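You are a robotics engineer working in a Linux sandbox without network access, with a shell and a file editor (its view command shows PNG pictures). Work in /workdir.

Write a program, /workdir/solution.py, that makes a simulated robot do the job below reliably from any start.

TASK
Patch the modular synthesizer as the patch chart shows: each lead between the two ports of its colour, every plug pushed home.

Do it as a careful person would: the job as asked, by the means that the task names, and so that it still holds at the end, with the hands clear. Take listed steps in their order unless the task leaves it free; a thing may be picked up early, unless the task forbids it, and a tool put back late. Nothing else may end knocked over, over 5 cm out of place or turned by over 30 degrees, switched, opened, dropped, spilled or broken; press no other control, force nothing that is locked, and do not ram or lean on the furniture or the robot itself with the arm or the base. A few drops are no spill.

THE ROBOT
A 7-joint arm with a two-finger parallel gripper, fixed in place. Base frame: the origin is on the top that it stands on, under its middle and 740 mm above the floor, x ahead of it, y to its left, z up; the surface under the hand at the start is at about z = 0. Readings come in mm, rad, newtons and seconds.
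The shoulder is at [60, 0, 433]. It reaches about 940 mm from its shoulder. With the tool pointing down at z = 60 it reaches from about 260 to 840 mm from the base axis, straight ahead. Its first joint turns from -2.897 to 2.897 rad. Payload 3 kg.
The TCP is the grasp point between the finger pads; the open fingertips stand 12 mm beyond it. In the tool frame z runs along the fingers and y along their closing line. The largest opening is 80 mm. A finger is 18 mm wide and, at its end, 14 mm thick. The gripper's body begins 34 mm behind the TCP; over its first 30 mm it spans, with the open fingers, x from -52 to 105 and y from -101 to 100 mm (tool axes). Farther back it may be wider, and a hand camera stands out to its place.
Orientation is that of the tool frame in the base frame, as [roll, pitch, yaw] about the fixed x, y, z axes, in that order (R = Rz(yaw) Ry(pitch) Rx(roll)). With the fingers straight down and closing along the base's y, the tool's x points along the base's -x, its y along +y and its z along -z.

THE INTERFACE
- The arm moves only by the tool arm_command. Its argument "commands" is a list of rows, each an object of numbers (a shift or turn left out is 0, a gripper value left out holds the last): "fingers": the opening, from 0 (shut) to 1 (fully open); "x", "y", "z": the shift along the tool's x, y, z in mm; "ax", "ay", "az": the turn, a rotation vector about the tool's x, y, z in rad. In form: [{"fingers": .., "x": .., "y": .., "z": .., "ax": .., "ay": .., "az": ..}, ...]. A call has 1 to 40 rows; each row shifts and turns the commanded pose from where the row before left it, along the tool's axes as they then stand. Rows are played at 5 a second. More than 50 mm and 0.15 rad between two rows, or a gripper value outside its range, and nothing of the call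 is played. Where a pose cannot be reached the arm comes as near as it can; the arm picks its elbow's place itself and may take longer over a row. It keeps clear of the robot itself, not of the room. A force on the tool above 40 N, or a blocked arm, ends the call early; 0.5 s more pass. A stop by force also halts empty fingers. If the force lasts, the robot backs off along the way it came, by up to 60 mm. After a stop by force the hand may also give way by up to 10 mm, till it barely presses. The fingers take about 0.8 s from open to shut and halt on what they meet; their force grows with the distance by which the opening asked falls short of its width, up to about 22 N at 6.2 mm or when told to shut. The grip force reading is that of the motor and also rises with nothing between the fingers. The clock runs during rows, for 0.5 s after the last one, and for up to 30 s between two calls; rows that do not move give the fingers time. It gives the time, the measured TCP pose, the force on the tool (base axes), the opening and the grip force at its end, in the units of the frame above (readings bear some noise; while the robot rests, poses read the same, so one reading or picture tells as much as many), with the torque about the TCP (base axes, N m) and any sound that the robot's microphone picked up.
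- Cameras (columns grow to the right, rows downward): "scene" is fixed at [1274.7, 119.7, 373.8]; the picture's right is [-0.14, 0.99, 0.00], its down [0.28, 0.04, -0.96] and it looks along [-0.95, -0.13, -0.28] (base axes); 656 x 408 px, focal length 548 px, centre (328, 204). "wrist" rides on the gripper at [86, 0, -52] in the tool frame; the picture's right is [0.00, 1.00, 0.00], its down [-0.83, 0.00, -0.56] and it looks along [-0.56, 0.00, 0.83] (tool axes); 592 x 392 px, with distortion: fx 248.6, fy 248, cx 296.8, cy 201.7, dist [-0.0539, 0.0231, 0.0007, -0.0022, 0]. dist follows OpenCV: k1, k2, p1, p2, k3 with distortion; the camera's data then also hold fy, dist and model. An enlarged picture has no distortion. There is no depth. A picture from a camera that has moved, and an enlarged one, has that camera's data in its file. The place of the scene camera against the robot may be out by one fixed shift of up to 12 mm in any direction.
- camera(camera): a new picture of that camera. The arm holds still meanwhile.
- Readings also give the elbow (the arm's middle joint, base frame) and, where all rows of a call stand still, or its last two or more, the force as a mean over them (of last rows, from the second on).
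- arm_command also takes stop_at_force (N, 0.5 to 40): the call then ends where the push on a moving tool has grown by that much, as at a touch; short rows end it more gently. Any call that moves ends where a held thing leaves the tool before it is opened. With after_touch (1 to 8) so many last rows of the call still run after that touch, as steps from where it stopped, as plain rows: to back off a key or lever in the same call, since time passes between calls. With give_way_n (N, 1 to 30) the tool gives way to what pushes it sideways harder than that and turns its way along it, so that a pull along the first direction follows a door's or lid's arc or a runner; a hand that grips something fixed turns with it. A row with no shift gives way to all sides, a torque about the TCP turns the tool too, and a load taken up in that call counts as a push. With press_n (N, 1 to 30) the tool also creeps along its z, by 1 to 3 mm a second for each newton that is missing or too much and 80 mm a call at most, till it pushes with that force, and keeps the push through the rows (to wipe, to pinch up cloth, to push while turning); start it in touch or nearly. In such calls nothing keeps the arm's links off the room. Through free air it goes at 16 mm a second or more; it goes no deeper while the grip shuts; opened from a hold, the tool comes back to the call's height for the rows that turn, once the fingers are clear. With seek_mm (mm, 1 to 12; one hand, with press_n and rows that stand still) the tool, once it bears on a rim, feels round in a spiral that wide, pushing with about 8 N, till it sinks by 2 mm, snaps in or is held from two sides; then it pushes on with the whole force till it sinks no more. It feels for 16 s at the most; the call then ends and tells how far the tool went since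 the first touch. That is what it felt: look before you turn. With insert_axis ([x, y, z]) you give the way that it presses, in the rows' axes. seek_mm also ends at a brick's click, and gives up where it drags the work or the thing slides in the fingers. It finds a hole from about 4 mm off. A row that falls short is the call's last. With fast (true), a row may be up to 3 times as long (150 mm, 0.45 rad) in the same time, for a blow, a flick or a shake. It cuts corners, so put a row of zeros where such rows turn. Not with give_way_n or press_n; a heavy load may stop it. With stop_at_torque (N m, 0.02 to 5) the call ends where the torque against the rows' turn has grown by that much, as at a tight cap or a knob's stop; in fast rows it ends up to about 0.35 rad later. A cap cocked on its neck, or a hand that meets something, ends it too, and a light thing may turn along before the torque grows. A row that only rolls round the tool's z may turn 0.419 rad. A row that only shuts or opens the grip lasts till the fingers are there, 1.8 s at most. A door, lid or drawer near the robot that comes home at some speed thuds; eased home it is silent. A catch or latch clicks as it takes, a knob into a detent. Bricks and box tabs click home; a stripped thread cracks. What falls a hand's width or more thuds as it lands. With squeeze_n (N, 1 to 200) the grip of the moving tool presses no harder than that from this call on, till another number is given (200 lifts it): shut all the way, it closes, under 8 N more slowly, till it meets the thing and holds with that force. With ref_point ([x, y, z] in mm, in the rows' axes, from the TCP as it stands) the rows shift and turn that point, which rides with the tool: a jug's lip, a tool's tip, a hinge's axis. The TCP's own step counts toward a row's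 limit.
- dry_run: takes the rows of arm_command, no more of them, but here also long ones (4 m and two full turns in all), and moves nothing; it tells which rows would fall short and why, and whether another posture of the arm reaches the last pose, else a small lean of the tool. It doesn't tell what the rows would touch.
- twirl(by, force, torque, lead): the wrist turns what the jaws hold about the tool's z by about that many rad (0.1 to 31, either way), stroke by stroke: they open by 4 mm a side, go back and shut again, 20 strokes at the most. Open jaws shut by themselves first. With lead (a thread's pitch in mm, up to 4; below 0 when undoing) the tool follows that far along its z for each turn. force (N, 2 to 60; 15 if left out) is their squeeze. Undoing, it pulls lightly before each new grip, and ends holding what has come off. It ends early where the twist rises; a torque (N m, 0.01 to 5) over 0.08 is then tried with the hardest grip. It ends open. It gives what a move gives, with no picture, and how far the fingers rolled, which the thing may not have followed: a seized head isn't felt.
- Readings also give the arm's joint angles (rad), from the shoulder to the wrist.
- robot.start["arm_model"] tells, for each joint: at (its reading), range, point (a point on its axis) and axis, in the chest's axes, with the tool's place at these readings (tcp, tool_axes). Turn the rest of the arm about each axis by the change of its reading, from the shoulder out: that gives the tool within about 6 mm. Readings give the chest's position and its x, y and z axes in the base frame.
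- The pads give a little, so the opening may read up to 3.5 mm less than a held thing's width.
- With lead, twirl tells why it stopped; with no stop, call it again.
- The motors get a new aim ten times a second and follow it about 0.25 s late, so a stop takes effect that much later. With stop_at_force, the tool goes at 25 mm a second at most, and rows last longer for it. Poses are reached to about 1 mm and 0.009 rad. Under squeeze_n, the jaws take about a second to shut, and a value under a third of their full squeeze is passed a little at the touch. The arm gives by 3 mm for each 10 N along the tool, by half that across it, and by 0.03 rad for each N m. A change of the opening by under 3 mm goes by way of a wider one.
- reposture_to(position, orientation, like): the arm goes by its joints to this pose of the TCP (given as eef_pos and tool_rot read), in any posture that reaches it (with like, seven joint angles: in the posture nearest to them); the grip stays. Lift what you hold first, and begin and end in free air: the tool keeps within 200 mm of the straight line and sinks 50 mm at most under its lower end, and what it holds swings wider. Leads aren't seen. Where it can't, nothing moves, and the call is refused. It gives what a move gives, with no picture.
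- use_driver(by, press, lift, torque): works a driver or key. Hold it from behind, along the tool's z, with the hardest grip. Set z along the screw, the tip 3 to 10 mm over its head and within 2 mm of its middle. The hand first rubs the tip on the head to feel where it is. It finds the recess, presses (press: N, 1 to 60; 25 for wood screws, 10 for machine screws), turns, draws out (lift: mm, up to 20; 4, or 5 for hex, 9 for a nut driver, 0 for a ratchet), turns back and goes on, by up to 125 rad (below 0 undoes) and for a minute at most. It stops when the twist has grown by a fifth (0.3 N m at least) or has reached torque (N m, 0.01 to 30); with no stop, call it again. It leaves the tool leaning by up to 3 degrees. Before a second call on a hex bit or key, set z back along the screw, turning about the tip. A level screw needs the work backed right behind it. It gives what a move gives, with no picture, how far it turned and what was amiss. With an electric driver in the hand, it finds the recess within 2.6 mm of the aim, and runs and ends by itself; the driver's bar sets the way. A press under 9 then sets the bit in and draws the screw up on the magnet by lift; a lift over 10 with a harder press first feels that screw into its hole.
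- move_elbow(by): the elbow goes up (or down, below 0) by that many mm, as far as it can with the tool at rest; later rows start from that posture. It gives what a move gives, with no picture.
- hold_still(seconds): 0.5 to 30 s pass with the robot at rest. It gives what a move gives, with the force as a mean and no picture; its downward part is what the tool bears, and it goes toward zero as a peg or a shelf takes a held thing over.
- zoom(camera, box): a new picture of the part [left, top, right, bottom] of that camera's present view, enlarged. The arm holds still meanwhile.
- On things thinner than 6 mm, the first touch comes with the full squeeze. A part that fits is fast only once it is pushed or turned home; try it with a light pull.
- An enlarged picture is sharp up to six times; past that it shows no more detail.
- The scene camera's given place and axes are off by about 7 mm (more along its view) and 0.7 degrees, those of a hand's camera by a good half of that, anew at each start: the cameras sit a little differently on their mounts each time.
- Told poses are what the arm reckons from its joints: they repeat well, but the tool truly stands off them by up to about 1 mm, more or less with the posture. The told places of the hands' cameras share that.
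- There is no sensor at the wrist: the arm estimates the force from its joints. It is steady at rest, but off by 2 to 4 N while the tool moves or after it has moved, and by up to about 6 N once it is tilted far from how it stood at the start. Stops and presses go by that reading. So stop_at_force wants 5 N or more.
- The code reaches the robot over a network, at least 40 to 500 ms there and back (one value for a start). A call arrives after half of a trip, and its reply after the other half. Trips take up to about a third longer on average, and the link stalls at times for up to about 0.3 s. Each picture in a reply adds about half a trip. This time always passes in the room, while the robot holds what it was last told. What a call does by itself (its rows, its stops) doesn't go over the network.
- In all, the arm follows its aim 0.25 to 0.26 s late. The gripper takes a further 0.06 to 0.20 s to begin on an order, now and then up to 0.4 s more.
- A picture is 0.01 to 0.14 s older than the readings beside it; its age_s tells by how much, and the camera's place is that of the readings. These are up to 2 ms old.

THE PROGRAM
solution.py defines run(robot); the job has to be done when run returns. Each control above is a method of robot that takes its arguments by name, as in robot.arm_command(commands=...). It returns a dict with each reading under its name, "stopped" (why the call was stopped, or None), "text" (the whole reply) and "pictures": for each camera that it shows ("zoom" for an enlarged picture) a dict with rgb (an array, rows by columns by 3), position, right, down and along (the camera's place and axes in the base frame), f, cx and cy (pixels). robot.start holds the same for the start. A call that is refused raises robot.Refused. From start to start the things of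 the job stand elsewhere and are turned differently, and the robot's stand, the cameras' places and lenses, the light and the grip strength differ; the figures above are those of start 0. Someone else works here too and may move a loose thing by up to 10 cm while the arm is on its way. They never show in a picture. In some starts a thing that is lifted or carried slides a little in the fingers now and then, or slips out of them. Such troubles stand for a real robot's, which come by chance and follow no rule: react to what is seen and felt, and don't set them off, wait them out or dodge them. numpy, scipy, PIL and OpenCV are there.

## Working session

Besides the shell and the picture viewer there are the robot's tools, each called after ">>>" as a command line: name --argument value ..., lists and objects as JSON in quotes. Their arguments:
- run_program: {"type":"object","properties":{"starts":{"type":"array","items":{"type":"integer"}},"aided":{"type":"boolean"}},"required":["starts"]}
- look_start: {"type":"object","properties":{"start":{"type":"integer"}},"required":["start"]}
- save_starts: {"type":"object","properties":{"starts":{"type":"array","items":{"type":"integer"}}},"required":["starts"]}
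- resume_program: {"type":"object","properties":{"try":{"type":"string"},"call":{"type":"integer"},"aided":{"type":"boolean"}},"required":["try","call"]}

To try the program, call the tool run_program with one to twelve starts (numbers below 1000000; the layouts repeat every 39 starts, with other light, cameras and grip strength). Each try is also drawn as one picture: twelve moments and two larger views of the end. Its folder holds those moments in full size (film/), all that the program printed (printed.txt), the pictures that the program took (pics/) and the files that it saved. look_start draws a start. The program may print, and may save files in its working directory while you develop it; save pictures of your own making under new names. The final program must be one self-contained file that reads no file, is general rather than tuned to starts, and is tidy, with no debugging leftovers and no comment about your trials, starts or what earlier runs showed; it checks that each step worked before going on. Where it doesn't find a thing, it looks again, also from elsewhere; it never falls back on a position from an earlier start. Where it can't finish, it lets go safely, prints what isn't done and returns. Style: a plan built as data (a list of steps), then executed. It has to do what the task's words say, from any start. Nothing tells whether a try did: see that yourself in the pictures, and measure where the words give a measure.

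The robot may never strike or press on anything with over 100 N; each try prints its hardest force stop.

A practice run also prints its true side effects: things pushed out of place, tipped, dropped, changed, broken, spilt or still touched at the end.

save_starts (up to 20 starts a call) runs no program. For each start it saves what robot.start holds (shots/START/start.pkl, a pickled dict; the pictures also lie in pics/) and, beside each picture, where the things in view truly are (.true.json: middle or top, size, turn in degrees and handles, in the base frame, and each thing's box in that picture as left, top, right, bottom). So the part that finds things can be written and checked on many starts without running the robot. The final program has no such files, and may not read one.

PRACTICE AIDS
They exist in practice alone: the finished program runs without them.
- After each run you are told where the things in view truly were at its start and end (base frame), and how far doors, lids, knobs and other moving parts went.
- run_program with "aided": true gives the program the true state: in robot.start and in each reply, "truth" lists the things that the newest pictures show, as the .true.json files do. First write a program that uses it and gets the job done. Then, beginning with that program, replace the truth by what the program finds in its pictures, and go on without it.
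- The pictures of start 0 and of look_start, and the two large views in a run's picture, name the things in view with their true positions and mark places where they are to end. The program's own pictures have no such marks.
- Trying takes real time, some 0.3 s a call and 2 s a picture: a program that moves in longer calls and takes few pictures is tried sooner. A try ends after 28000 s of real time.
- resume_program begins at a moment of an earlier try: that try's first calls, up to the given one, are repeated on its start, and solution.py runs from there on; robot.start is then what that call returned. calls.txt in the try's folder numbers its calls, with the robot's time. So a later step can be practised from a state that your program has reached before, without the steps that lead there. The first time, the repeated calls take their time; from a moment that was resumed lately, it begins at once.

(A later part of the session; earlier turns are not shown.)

View /workdir/view/m.png

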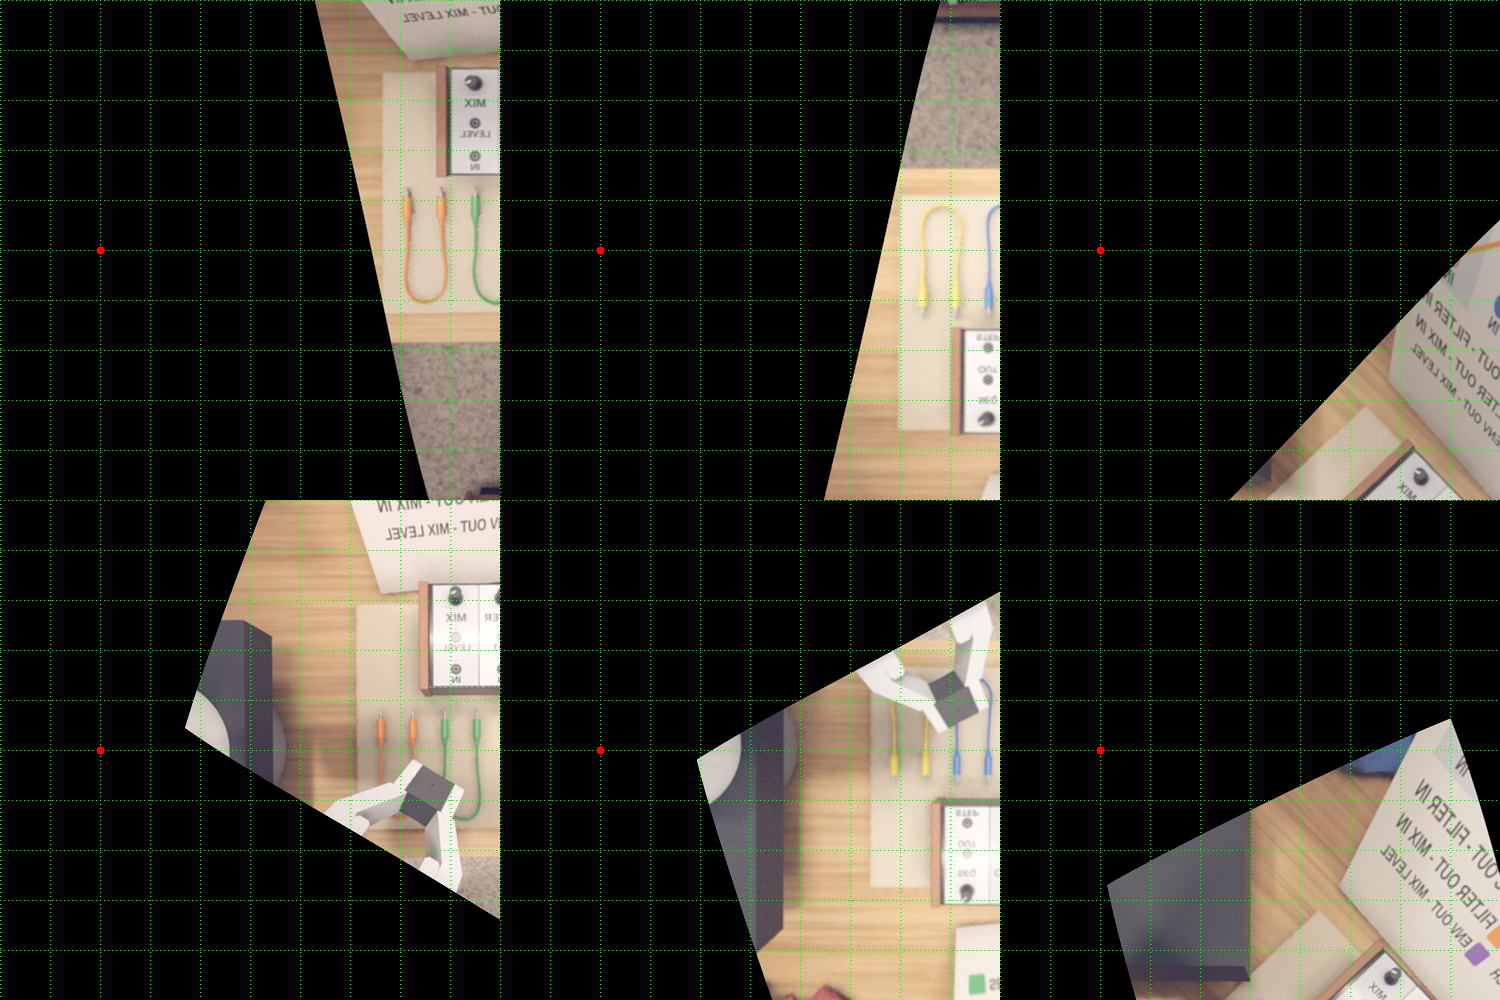

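```bash
cd /workdir; ls; ls src dev runs; wc -l src/*
```

```text
dev
pics
runs
shots
solution.py
src
start0
view
dev:
base.py
build.sh
cal0.pkl
col.py
e1.py
e2.py
e3.py
e4.py
e5.py
e6.py
e7.py
e8.py
e9.py
geo.py
hooks.py
k2.py
k3.py
kin.py
lay.py
mont.py
offline.py
quiet.py
t1.py
t2.py
t3.py
t4.py
t5.py
t6.py
variants.py

runs:
002_start1
004_start0
005_start0
006_start0
007_start0
008_start0
008_start39
009_start0
010_start0
012_start0
012_start117
012_start156
012_start195
012_start234
012_start273
012_start312
012_start351
012_start39
012_start390
012_start429
012_start78
013_start10
013_start117
013_start156
013_start195
013_start39
013_start78
013_start8
014_start0
014_start10
014_start13
014_start6

src:
a_geometry.py
b_panel.py
c_plugs.py
d_arm.py
e_plan.py
f_job.py
  166 src/a_geometry.py
  175 src/b_panel.py
  134 src/c_plugs.py
  105 src/d_arm.py
   94 src/e_plan.py
  259 src/f_job.py
  933 total
```

```bash
cd /workdir; cat src/a_geometry.py src/b_panel.py
```

```text
"""Patch a modular synthesizer as its patch chart shows.

The wrist camera finds the panel, calibrates itself on the jacks and reads the chart. The plan
is then one step for each plug: find it, grip its barrel aslant, measure it in the fingers and
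press it into its jack. Lengths are in mm and angles in rad unless a name says otherwise.
"""
import itertools
from collections import namedtuple

import cv2
import numpy as np
from scipy.ndimage import map_coordinates
from scipy.optimize import least_squares
from scipy.spatial.transform import Rotation

UP = np.array([0.0, 0.0, 1.0])

# The synthesizer in its own frame: x along the modules, y towards the knobs, z = 0 on the panel.
COLUMNS, COLUMN_PITCH, ROW_PITCH = 6, 55.0, 38.0
FRONT, BACK = 0, 1
KNOB_Y, KNOB_RADIUS, KNOB_HEIGHT = 64.0, 10.0, 12.0
CASE_LOW, CASE_HIGH = np.array([-179.0, -41.0, -60.0]), np.array([179.0, 83.0, 1.0])
PANEL_HEIGHT, MAT_THICKNESS = 57.0, 11.0

# A plug: metal tip, coloured barrel, tapering strain relief.
TIP_LENGTH, BARREL_LENGTH, BARREL_RADIUS, BODY_LENGTH = 14.0, 26.0, 5.45, 36.0
RELIEF_RADII = (3.8, 2.75)

# Hue range in degrees and least saturation, after white balance.
COLOURS = {"red": (-14, 11, 0.42), "orange": (13, 30, 0.54), "yellow": (39, 62, 0.42),
           "green": (95, 170, 0.25), "blue": (198, 240, 0.30), "purple": (247, 310, 0.25)}

# The hand as boxes in the tool frame: (x from, x to, half width, z from, z to).
HAND_BOXES = [(-20, 20, 101, -66, -37), (-31, 31, 101, -100, -66), (-52, -29, 18, -89, -50),
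              (31, 80, 15, -100, -80), (78, 102, 15, -90, -57), (100, 114, 15, -82, -66),
              (-40, 40, 40, -210, -100), (-55, 55, 55, -290, -210)]
FINGER_HALF_WIDTH, FINGER_THICKNESS, FINGER_END = 9.0, 14.0, 12.0
OPENING = 26.0

Port = namedtuple("Port", "column row")
Plug = namedtuple("Plug", "front axis")  # middle of the barrel's front face; direction of the tip
PORTS = [Port(column, row) for column in range(COLUMNS) for row in (FRONT, BACK)]


class Setback(Exception):
    """Something didn't go as meant; the step may be tried again."""


# ---------------------------------------------------------------- geometry

def unit(vector):
    return np.asarray(vector, float) / np.linalg.norm(vector)


def turn(rotation_vector):
    return Rotation.from_rotvec(rotation_vector).as_matrix()


def turn_of(matrix):
    return Rotation.from_matrix(matrix).as_rotvec()


def azimuth(vector):
    return np.arctan2(vector[1], vector[0])


def level(angle):
    return np.array([np.cos(angle), np.sin(angle), 0.0])


def wrapped(angle, low=-np.pi):
    return (angle - low) % (2 * np.pi) + low


def axes_from(z, x):
    """Right-handed axes with this z, and x as near to the given one as can be."""
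    z = unit(z)
    x = unit(x - z * np.dot(x, z))
    return np.column_stack([x, np.cross(z, x), z])


class Pose(namedtuple("Pose", "at axes")):
    """A rigid frame."""

    def __matmul__(self, other):
        return Pose(self.place(other.at), self.axes @ other.axes)

    def inverse(self):
        return Pose(-self.at @ self.axes, self.axes.T)

    def place(self, points):
        return self.at + np.asarray(points, float) @ self.axes.T

    def local(self, points):
        return (np.asarray(points, float) - self.at) @ self.axes

    def shifted(self, by):
        return Pose(self.at + by, self.axes)

    def at_height(self, z):
        return self.shifted(UP * (z - self.at[2]))

    def carry(self, plug):
        return Plug(self.place(plug.front), self.axes @ plug.axis)


def jack_spot(port):
    return np.array([(port.column - (COLUMNS - 1) / 2) * COLUMN_PITCH, (port.row - 0.5) * ROW_PITCH, 0])


def knob_spots():
    return np.array([[jack_spot(Port(column, BACK))[0], KNOB_Y, 0] for column in range(COLUMNS)])


def tip_of(plug):
    return plug.front + plug.axis * TIP_LENGTH


def middle_of(plug):
    return plug.front - plug.axis * BARREL_LENGTH / 2


class View:
    """A picture of the wrist camera with its lens model."""

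    def __init__(self, picture, correction=np.zeros(6)):
        left, _, right = np.linalg.svd(np.column_stack([picture[k] for k in ("right", "down", "along")]))
        self.rgb = picture["rgb"]
        self.told = Pose(np.array(picture["position"], float), left @ right)
        self.focal = np.array([picture["f"], picture.get("fy", picture["f"])], float)
        self.centre = np.array([picture["cx"], picture["cy"]], float) - 0.5
        self.distortion = np.array(picture.get("dist", np.zeros(5)), float)
        self.correct(correction)

    def correct(self, correction):
        """Apply the error of the camera's mount: a shift and a turn in the camera's axes."""
        self.pose = self.told @ Pose(correction[:3], turn(correction[3:]))

    def project(self, points):
        """Pixels and depths of base-frame points."""
        seen = self.pose.local(points)
        depth = np.maximum(seen[..., 2], 1.0)
        x, y = seen[..., 0] / depth, seen[..., 1] / depth
        k1, k2, p1, p2, k3 = self.distortion
        r2 = np.minimum(x * x + y * y, 3.0)
        gain = 1 + r2 * (k1 + r2 * (k2 + r2 * k3))
        bent = np.stack([x * gain + 2 * p1 * x * y + p2 * (r2 + 2 * x * x),
                         y * gain + 2 * p2 * x * y + p1 * (r2 + 2 * y * y)], -1)
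        return bent * self.focal + self.centre, depth

    def shows(self, pixels):
        return ((pixels > 1) & (pixels < np.array(self.rgb.shape[1::-1]) - 2)).all(-1)

    def rays(self, pixels):
        flat = ((np.asarray(pixels, float) - self.centre) / self.focal).reshape(-1, 1, 2)
        flat = cv2.undistortPoints(flat, np.eye(3), self.distortion).reshape(-1, 2)
        rays = np.column_stack([flat, np.ones(len(flat))]) @ self.pose.axes.T
        return rays / np.linalg.norm(rays, axis=1, keepdims=True)

    def flatten(self, plane, xs, ys):
        """The picture as it would look painted on the xy plane of that frame."""
        x, y = np.meshgrid(xs, ys)
        pixels = self.project(plane.place(np.stack([x, y, 0 * x], -1)))[0].astype(np.float32)
        return cv2.remap(self.rgb, pixels[..., 0], pixels[..., 1], cv2.INTER_CUBIC)


# ---------------------------------------------------------------- panel and chart

def disc_match(image, radius, margin, step, ring=False):
    """For each pixel, how much it looks like the middle of a dark disc."""
    half = int(round((radius + margin) / step))
    r = np.hypot(*np.mgrid[-half:half + 1, -half:half + 1]) * step
    template = np.clip((r - radius) / step + 0.5, 0, 1) + (0.5 * ((r > 2) & (r < 2.8)) if ring else 0)
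    grey = image.astype(np.float32).mean(2)
    match = cv2.matchTemplate(grey, cv2.GaussianBlur(template.astype(np.float32), (0, 0), 1), cv2.TM_CCOEFF_NORMED)
    contrast = cv2.GaussianBlur(grey, (0, 0), half) - cv2.GaussianBlur(grey, (0, 0), half / 3)
    return np.where(contrast > 2, np.pad(np.nan_to_num(match), half), 0).astype(np.float32)


def match_panel(view):
    """Score and frame of the best match of the panel's pattern of jacks and knobs."""
    step, reach = 2.0, 100
    xs = np.arange(-1000, 1000, step)
    flat = view.flatten(Pose(UP * PANEL_HEIGHT, np.eye(3)), xs, xs)
    jacks = cv2.dilate(np.maximum(disc_match(flat, 6.5, 4, step), 0), np.ones((3, 3)))
    knobs = cv2.dilate(np.maximum(disc_match(flat, KNOB_RADIUS + 1, 5, step), 0), np.ones((7, 7)))
    rows, columns = np.nonzero(cv2.blur((jacks > 0.6).astype(np.float32), (81, 81)) > 0.015)
    inside = (np.minimum(rows, columns) >= reach) & (np.maximum(rows, columns) < len(xs) - reach)
    rows, columns = rows[inside], columns[inside]
    parts = [(jacks, jack_spot(port)) for port in PORTS] + [(knobs, spot) for spot in knob_spots()]
    best = (0.0, None)
    for yaw in np.radians(np.arange(0, 360, 2)) if len(rows) else []:
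        axes, score = turn(UP * yaw), 0
        for response, spot in parts:
            dx, dy, _ = np.round(axes @ spot / step).astype(int)
            score = score + response[rows + dy, columns + dx] / len(parts)
        k = np.argmax(score)
        if score[k] > best[0]:
            best = (score[k], Pose(np.array([xs[columns[k]], xs[rows[k]], PANEL_HEIGHT]), axes))
    return best


def sight_jacks(view, panel, reach):
    """The pixel of each empty jack that shows within `reach` of where it is expected."""
    step, sightings = 0.5, {}
    span = np.arange(-reach - 9, reach + 9.1, step)
    for port in PORTS:
        plane = panel.shifted(panel.axes @ jack_spot(port))
        if not view.shows(view.project(plane.at)[0]):
            continue
        match = disc_match(view.flatten(plane, span, span), 6.5, 2, step, ring=True)
        row, column = np.unravel_index(np.argmax(match), match.shape)
        if match[row, column] > 0.78 and max(abs(span[row]), abs(span[column])) < reach:
            weight = np.maximum(match[row - 2:row + 3, column - 2:column + 3] - match[row, column] + 0.08, 0)
            x = weight.sum(0) @ span[column - 2:column + 3] / weight.sum()
            y = weight.sum(1) @ span[row - 2:row + 3] / weight.sum()
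            sightings[port] = view.project(plane.place([x, y, 0]))[0]
    return sightings


def adjust_panel(views, panel, correction, reach):
    """Fit the panel's frame and the camera's mount error to the jacks in all the views."""
    sightings = [(view, sight_jacks(view, panel, reach)) for view in views]
    sightings = [(view, seen) for view, seen in sightings if len(seen) >= 3]
    if len(sightings) < 3:
        raise Setback("too few jacks show")

    def misfit(x):
        frame = Pose(x[6:9], turn(UP * x[9]))
        errors = []
        for view, seen in sightings:
            view.correct(x[:6])
            pixels = view.project(frame.place([jack_spot(port) for port in seen]))[0]
            errors.append((pixels - list(seen.values())).ravel() / 0.3)
        return np.concatenate(errors + [x[:3] / 4, x[3:6] / 0.01])

    start = np.r_[correction, panel.at, azimuth(panel.axes[:, 0])]
    fit = least_squares(misfit, start, loss="soft_l1", x_scale=[1] * 3 + [0.005] * 3 + [1] * 3 + [0.005])
    trace("adjust", [len(s) for _, s in sightings], fit.x[:3], fit.x[3:6] * 1000, fit.x[6:], np.median(np.abs(fit.fun)))  #DEV
    if np.median(np.abs(fit.fun)) > 2:
        raise Setback("the views of the panel disagree")
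    for view in views:
        view.correct(fit.x[:6])
    return Pose(fit.x[6:9], turn(UP * fit.x[9])), fit.x[:6]


def white_gains(views, panel):
    """The colour cast, from the grey of the panel."""
    pixels = np.vstack([view.flatten(panel, np.arange(-150, 150, 5), np.arange(-30, 50, 5)).reshape(-1, 3)
                        for view in views]).astype(float)
    pixels = pixels[(pixels.min(1) > 70) & (pixels.max(1) < 245)]
    return np.median(pixels / pixels.mean(1, keepdims=True), 0)


def colour_field(rgb, colour, gains, highlight_area):
    """Each pixel's distance from the edge of that colour's patches, positive inside them."""
    hue, saturation, value = cv2.split(cv2.cvtColor((rgb / gains / 255).astype(np.float32), cv2.COLOR_RGB2HSV))
    low, high, least = COLOURS[colour]
    mask = (((hue - low) % 360 < high - low) & (saturation > least) & (value > 0.1)).astype(np.uint8)
    mask = cv2.medianBlur(cv2.morphologyEx(mask, cv2.MORPH_CLOSE, np.ones((3, 3))), 3)
    _, labels, stats, _ = cv2.connectedComponentsWithStats(1 - mask, connectivity=4)
    mask[stats[labels, cv2.CC_STAT_AREA] < highlight_area] = 1
    inside, outside = (np.minimum(cv2.distanceTransform(m, cv2.DIST_L2, cv2.DIST_MASK_PRECISE), 500)
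                       for m in (mask, 1 - mask))
    return np.where(mask, inside - 0.5, 0.5 - outside)


def peaks(field, least, spacing):
    """Columns and rows of the field's local maxima, highest first."""
    rows, columns = np.nonzero((field >= least) & (field == cv2.dilate(field, np.ones((3, 3)))))
    found = []
    for k in np.argsort(-field[rows, columns])[:3000]:
        if all(np.hypot(columns[k] - x, rows[k] - y) > spacing for x, y in found):
            found.append((columns[k], rows[k]))
            if len(found) == 80:
                break
    return np.array(found, int).reshape(-1, 2)


def find_chart(views, panel):
    """The frame of the card behind the synthesizer: x along it, y up it, z out of its face."""
    sift, points = cv2.SIFT_create(contrastThreshold=0.02), []
    features = [sift.detectAndCompute(cv2.cvtColor(view.rgb, cv2.COLOR_RGB2GRAY), None) for view in views]
    for i, j in itertools.combinations(range(len(views)), 2):
        pairs = [m for m, n in cv2.BFMatcher().knnMatch(features[i][1], features[j][1], k=2)
                 if m.distance < 0.8 * n.distance]
        if not pairs:
            continue
        a = views[i].rays([features[i][0][m.queryIdx].pt for m in pairs])
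        b = views[j].rays([features[j][0][m.trainIdx].pt for m in pairs])
        base, normal = views[j].pose.at - views[i].pose.at, np.cross(a, b)
        size = np.maximum(np.linalg.norm(normal, axis=1), 1e-6)
        reach = (np.cross(base, b) * normal).sum(1) / size ** 2
        meet = (np.abs(normal @ base) / size < 3) & (reach > 100) & (reach < 800)
        points += list(views[i].pose.at + a[meet] * reach[meet, None])
    points = np.array([p for p in points if 20 < p[2] < 400 and panel.local(p)[1] > CASE_HIGH[1] + 10])
    if len(points) < 20:
        raise Setback("no chart shows behind the synthesizer")
    best, random = np.zeros(len(points), bool), np.random.default_rng(0)
    for _ in range(400):
        p, q, r = points[random.choice(len(points), 3, replace=False)]
        normal = np.cross(q - p, r - p)
        on_plane = np.abs((points - p) @ normal) < 3 * np.linalg.norm(normal)
        best = on_plane if on_plane.sum() > best.sum() else best
    if best.sum() < 15:
        raise Setback("the chart's face wasn't found")
    middle = points[best].mean(0)
    normal = np.linalg.svd(points[best] - middle, full_matrices=False)[2][2]
    normal *= np.sign(normal @ (views[0].pose.at - middle))
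    trace("chart", len(points), best.sum(), panel.local(middle), normal @ panel.axes)  #DEV
    return Pose(middle, axes_from(normal, np.cross(UP, normal)))


def read_chart(view, chart, gains):
    """The two ports of each colour. The drawing has a row of knobs with two rows of ports below."""
    flat = view.flatten(chart, np.arange(-320, 320), np.arange(-200, 220))
    dark = disc_match(flat, 10.5, 5, 1)
    knobs = peaks(np.where(np.ptp(flat, axis=2) < 45, dark, 0).astype(np.float32), 0.7, 20)
    lines = [knobs[np.abs(knobs[:, 1] - y) < 8] for y in knobs[:, 1]]
    lines = [line[np.argsort(line[:, 0])] for line in lines if len(line) == COLUMNS]
    lines = [line for line in lines if np.ptp(np.diff(line[:, 0])) < 8]
    if not lines:
        raise Setback("the chart's row of knobs doesn't show")
    knob_x, knob_y = lines[0][:, 0], lines[0][:, 1].mean()
    pitch, discs = np.diff(knob_x).mean(), []
    for colour in COLOURS:
        spots = [(x, y) for x, y in peaks(colour_field(flat, colour, gains, 50), 0.085 * pitch, 0.3 * pitch)
                 if y < knob_y and np.abs(knob_x - x).min() < 0.15 * pitch]
        discs += [(colour, x, y) for x, y in sorted(spots, key=lambda spot: -spot[1])[:2]]
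    heights = np.array([y for _, _, y in discs] or [0])
    rows = heights > (heights.min() + heights.max()) / 2
    patch = {}
    for (colour, x, _), row in zip(discs, rows):
        patch.setdefault(colour, []).append(Port(int(np.argmin(np.abs(knob_x - x))), int(row)))
    trace("read", pitch, knob_y, [(c[0], int(x), int(y)) for c, x, y in discs])  #DEV
    if (len({port for ports in patch.values() for port in ports}) != 2 * len(COLOURS)
            or max(np.ptp(heights[rows]), np.ptp(heights[~rows])) > 0.2 * pitch):
        raise Setback("the chart couldn't be read")
    return {colour: tuple(sorted(ports)) for colour, ports in patch.items()}
```

```bash
cd /workdir; cat src/c_plugs.py src/d_arm.py
```

```text
# ---------------------------------------------------------------- plugs

class Silhouette:
    """One colour's patches in one view."""

    def __init__(self, view, colour, gains):
        self.view = view
        doubled = cv2.resize(view.rgb, None, fx=2, fy=2, interpolation=cv2.INTER_CUBIC)
        field = colour_field(doubled, colour, gains, (view.focal[0] / 10) ** 2)
        self.field = cv2.GaussianBlur(field, (0, 0), 0.8) / 2

    def inset(self, points):
        """How far inside the patches the points appear, in mm at their own distance."""
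        pixels, depth = self.view.project(points)
        spots = np.moveaxis(pixels[..., ::-1] * 2 + 0.5, -1, 0)
        return map_coordinates(self.field, spots, order=1, mode="nearest") * depth / self.view.focal[0]

    def shows(self, points):
        return self.view.shows(self.view.project(points)[0])


def outline(plug, eye):
    """Points on the plug's outline as seen from `eye`, and which of them aren't hidden by the barrel."""
    sight = eye - middle_of(plug)
    facing = unit(sight) @ plug.axis
    across = sight - plug.axis * (sight @ plug.axis)
    near = unit(across)
    side = np.cross(plug.axis, near)
    back = np.r_[np.linspace(1.5, BARREL_LENGTH - 2, 8), BARREL_LENGTH + np.array([3, 5.5, 8])]
    radius = np.where(back < BARREL_LENGTH, BARREL_RADIUS, np.interp(back, [BARREL_LENGTH, BODY_LENGTH], RELIEF_RADII))
    lean = np.minimum(radius / np.linalg.norm(across), 0.9)
    middles = plug.front - np.outer(back, plug.axis) + np.outer(radius * lean, near)
    widths = np.outer(radius * np.sqrt(1 - lean ** 2), side)
    bulge = -np.sign((eye - plug.front) @ plug.axis)
    rim = [plug.front + BARREL_RADIUS * (bulge * np.cos(a) * near + np.sin(a) * side)
           for a in (-0.9, -0.7, -0.5, 0.5, 0.7, 0.9)]
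    clear = (back < BARREL_LENGTH) | ((back - BARREL_LENGTH) * np.sqrt(1 - facing ** 2) > 4.5 * abs(facing) + 1)
    return np.vstack([middles + widths, middles - widths, rim]), np.r_[clear, clear, [True] * len(rim)]


def nudged(plug, x):
    """The plug shifted by x[:3] and turned about its middle by x[3:6]."""
    axis = turn(x[3:6]) @ plug.axis
    return Plug(middle_of(plug) + x[:3] + axis * BARREL_LENGTH / 2, axis)


def fit_plug(silhouettes, plug):
    """Fit the plug's outline to the views. Also gives the share of the outline that matches in each."""
    def errors(guess):
        result = []
        for silhouette in silhouettes:
            points, clear = outline(guess, silhouette.view.pose.at)
            result.append(np.where(clear & silhouette.shows(points), silhouette.inset(points), np.nan))
        return np.array(result)

    def misfit(x):
        return np.r_[np.nan_to_num(errors(nudged(plug, x)) - x[6]).ravel(), x[:3] / 30, x[3:6] / 2, x[6] * 3]

    x = np.zeros(7)
    for scale in (1.5, 0.4):
        x = least_squares(misfit, x + 1e-3, loss="cauchy", f_scale=scale, x_scale=[1] * 3 + [0.07] * 3 + [1],
                          max_nfev=25).x
    error = np.abs(errors(nudged(plug, x)) - x[6])
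    return nudged(plug, x), (error < 0.9).sum(1) / np.maximum(np.isfinite(error).sum(1), 15)


def sphere_directions(count):
    k = np.arange(count) + 0.5
    z = 1 - 2 * k / count
    return np.column_stack([np.sqrt(1 - z * z) * np.cos(2.39996 * k), np.sqrt(1 - z * z) * np.sin(2.39996 * k), z])


def find_plugs(silhouettes, wanted):
    """The plugs that all the views agree on, among the places for which `wanted` holds."""
    def thickness(points):
        insets = np.array([np.where(s.shows(points), s.inset(points), np.nan) for s in silhouettes])
        return np.where(np.isfinite(insets).sum(0) >= 2, np.fmin.reduce(insets, axis=0), -9)

    seeds = []
    for silhouette in silhouettes:
        spots = peaks(silhouette.field, 1.8, 10)
        if len(spots):
            rays = silhouette.view.rays((spots - 0.5) / 2)
            points = silhouette.view.pose.at + rays[:, None] * np.arange(60, 520, 1.5)[:, None]
            thick = np.where(wanted(points), thickness(points), -9)
            thick = np.minimum(thick, 2 * BARREL_RADIUS + 2 - thick)
            seeds += [(t.max(), p[np.argmax(t)]) for t, p in zip(thick, points) if t.max() > 3]

    backs = np.array([-6, -3, 0, 3, 7, 13, 19, 23, 30, 35, 42])
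    profile = np.array([-3, -3, 0, 3, 5, 5, 5, 5, 3.3, 2.7, 1.9])
    axes, shifts = sphere_directions(400), np.arange(4, 24, 3)
    plugs, tried = [], []
    for _, seed in sorted(seeds, key=lambda item: -item[0]):
        if len(tried) == 8 or any(np.linalg.norm(seed - p) < 9 for p in tried) \
                or any(np.linalg.norm(seed - middle_of(p)) < 16 for p in plugs):
            continue
        tried.append(seed)
        points = seed + axes[:, None, None] * (shifts[:, None] - backs)[..., None]
        cost = np.abs(np.maximum(thickness(points), -3) - profile).sum(-1)
        a, s = np.unravel_index(np.argmin(cost), cost.shape)
        fits = [fit_plug(silhouettes, Plug(seed + axes[a] * along, axes[a] * sense))
                for along, sense in ((shifts[s], 1), (shifts[s] - BARREL_LENGTH, -1))]
        plug, shares = max(fits, key=lambda fit: fit[1].sum())
        trace("  cand", seed, plug.front, plug.axis, shares)  #DEV
        if np.sort(shares)[-2:].mean() > 0.72 and shares.mean() > 0.5 \
                and all(np.linalg.norm(middle_of(plug) - middle_of(p)) > 9 for p in plugs):
            plugs.append(plug)
    return plugs


def fit_held(silhouette, hand, held):
    """The plug between the fingers, in the tool frame, and the share of its outline that matches."""
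    eye = hand.local(silhouette.view.pose.at)

    def moved(x):
        return nudged(held, np.r_[x[:3], 0, x[3], 0])

    x = np.zeros(4)
    for scale in (2.0, 0.5, 0.12):
        points, clear = outline(moved(x), eye)
        clear &= (np.abs(points[:, 0]) > FINGER_HALF_WIDTH + 2) | (points[:, 2] > FINGER_END + 2) \
            | (np.abs(points[:, 1] - x[1]) < 4)

        def errors(x):
            return silhouette.inset(hand.place(outline(moved(x), eye)[0][clear]))

        def misfit(x):
            return np.r_[errors(x), x[:3] / 40, x[3] * 1.2]

        x = least_squares(misfit, x + 1e-3, loss="cauchy", f_scale=scale, x_scale=[1, 1, 1, 0.07]).x
    trace("held", x[:3], np.degrees(x[3]), clear.sum(), np.mean(np.abs(errors(x)) < 0.35), np.median(np.abs(errors(x))))  #DEV
    return moved(x), np.mean(np.abs(errors(x)) < 0.35)


# ---------------------------------------------------------------- the arm

def hand_axes(heading, tilt):
    """The camera's side of the hand faces `heading`; `tilt` swings the fingers from straight down to that side."""
    return axes_from(level(heading) * np.sin(tilt) - UP * np.cos(tilt), level(heading) * np.cos(tilt) + UP * np.sin(tilt))


def heading_of(hand):
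    return azimuth(hand.axes[:, 1]) + np.pi / 2


def wrist_turn(hand):
    """Roughly the last joint's angle at this pose, on the side of its stop that it can reach."""
    return wrapped(azimuth(hand.at) + np.pi - heading_of(hand), -3.6)


def poses_between(start, goal, step):
    """Even steps to the goal, turning the way round that the wrist allows."""
    yaw = wrapped(azimuth(goal.at) - azimuth(start.at)) - wrist_turn(goal) + wrist_turn(start)
    rest = turn_of(turn(-UP * yaw) @ goal.axes @ start.axes.T)
    angle = np.hypot(abs(yaw) + abs(rest[2]), np.linalg.norm(rest[:2]))
    count = int(np.ceil(max(np.linalg.norm(goal.at - start.at) / step, angle / min(0.14, step / 180), 1)))
    return [Pose(start.at + (goal.at - start.at) * t, turn(UP * yaw * t) @ turn(rest * t) @ start.axes)
            for t in np.arange(1, count + 1) / count]


class Arm:
    """Moves, fingers and the wrist camera."""

    def __init__(self, robot):
        self.robot, self.state = robot, robot.start
        self.mount = self.pose.inverse() @ View(robot.start["pictures"]["wrist"]).told
        self.correction = np.zeros(6)

    @property
    def pose(self):
        return Pose(np.array(self.state["eef_pos"], float), Rotation.from_euler("xyz", self.state["tool_rot"]).as_matrix())

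    @property
    def opening(self):
        return self.state["gripper_width"]

    def command(self, rows, **options):
        self.state = self.robot.arm_command(commands=rows, **options)
        return self.state["stopped"]

    def rows_through(self, goals, step):
        poses = [self.pose]
        for goal in goals:
            poses += poses_between(poses[-1], goal, step)
        moves = [a.inverse() @ b for a, b in zip(poses, poses[1:])]
        return [dict(zip(("x", "y", "z", "ax", "ay", "az"), map(float, np.r_[move.at, turn_of(move.axes)])))
                for move in moves]

    def move(self, *goals, step=45, opening=None):
        rows = self.rows_through(goals, step)
        if opening is not None:
            rows[0]["fingers"] = opening / 80
        for first in range(0, len(rows), 40):
            if self.command(rows[first:first + 40]):
                trace("STOP", self.state["stopped"], self.pose.at)  #DEV
                raise Setback(f"a move was stopped ({self.state['stopped']})")
        miss = self.pose.inverse() @ goals[-1]
        trace("  move", goals[-1].at.round(), len(rows), "miss %.1f %.3f" % (np.linalg.norm(miss.at), np.linalg.norm(turn_of(miss.axes))), "F %.0f" % np.linalg.norm(self.state["ft_force"]), np.array(self.state["joint angles"]))  #DEV
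        if np.linalg.norm(miss.at) > 8 or np.linalg.norm(turn_of(miss.axes)) > 0.08:
            raise Setback("a pose is out of reach")

    def reaches(self, *goals):
        rows = self.rows_through(goals, 150)
        return len(rows) <= 40 and "every row is in reach" in self.robot.dry_run(commands=rows)["text"]

    def fingers(self, opening):
        self.command([{"fingers": opening / 80}])

    def raise_elbow(self):
        if self.state["elbow"][2] < 640:
            self.state = self.robot.move_elbow(by=200)

    def press_down(self, force, **options):
        """Creep straight down until the tool pushes with that force; tells whether a snap was heard."""
        self.command([{}] * 3, press_n=force, insert_axis=[float(v) for v in -self.pose.axes[2]], **options)
        trace("press", force, options, self.state["stopped"], [l for l in self.state["text"].split("\n") if "heard" in l or "touch" in l])  #DEV
        return "snap" in self.state["text"]

    def looking(self, eye, heading, pitch=0.0):
        """The hand pose that puts the camera at `eye`, looking down or by `pitch` towards the heading."""
        along = self.mount.axes[:, 2]
        axes = hand_axes(heading, pitch - np.arctan2(along[0], along[2]))
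        return Pose(np.asarray(eye, float) - axes @ self.mount.at, axes)

    def look(self):
        return View(self.robot.camera(camera="wrist")["pictures"]["wrist"], self.correction)

    def look_between_fingers(self, spot):
        """An enlarged view of a tool-frame spot, and the hand's pose when it was taken."""
        lens = View(self.robot.start["pictures"]["wrist"])
        lens.pose = self.mount
        size = np.array(lens.rgb.shape[1::-1], float)
        half = size / 6.5
        middle = np.clip(lens.project(spot)[0], half, size - half)
        reply = self.robot.zoom(camera="wrist", box=[float(v) for v in np.r_[middle - half, middle + half]])
        view = View(reply["pictures"]["zoom"], self.correction)
        return view, view.told @ self.mount.inverse()
```

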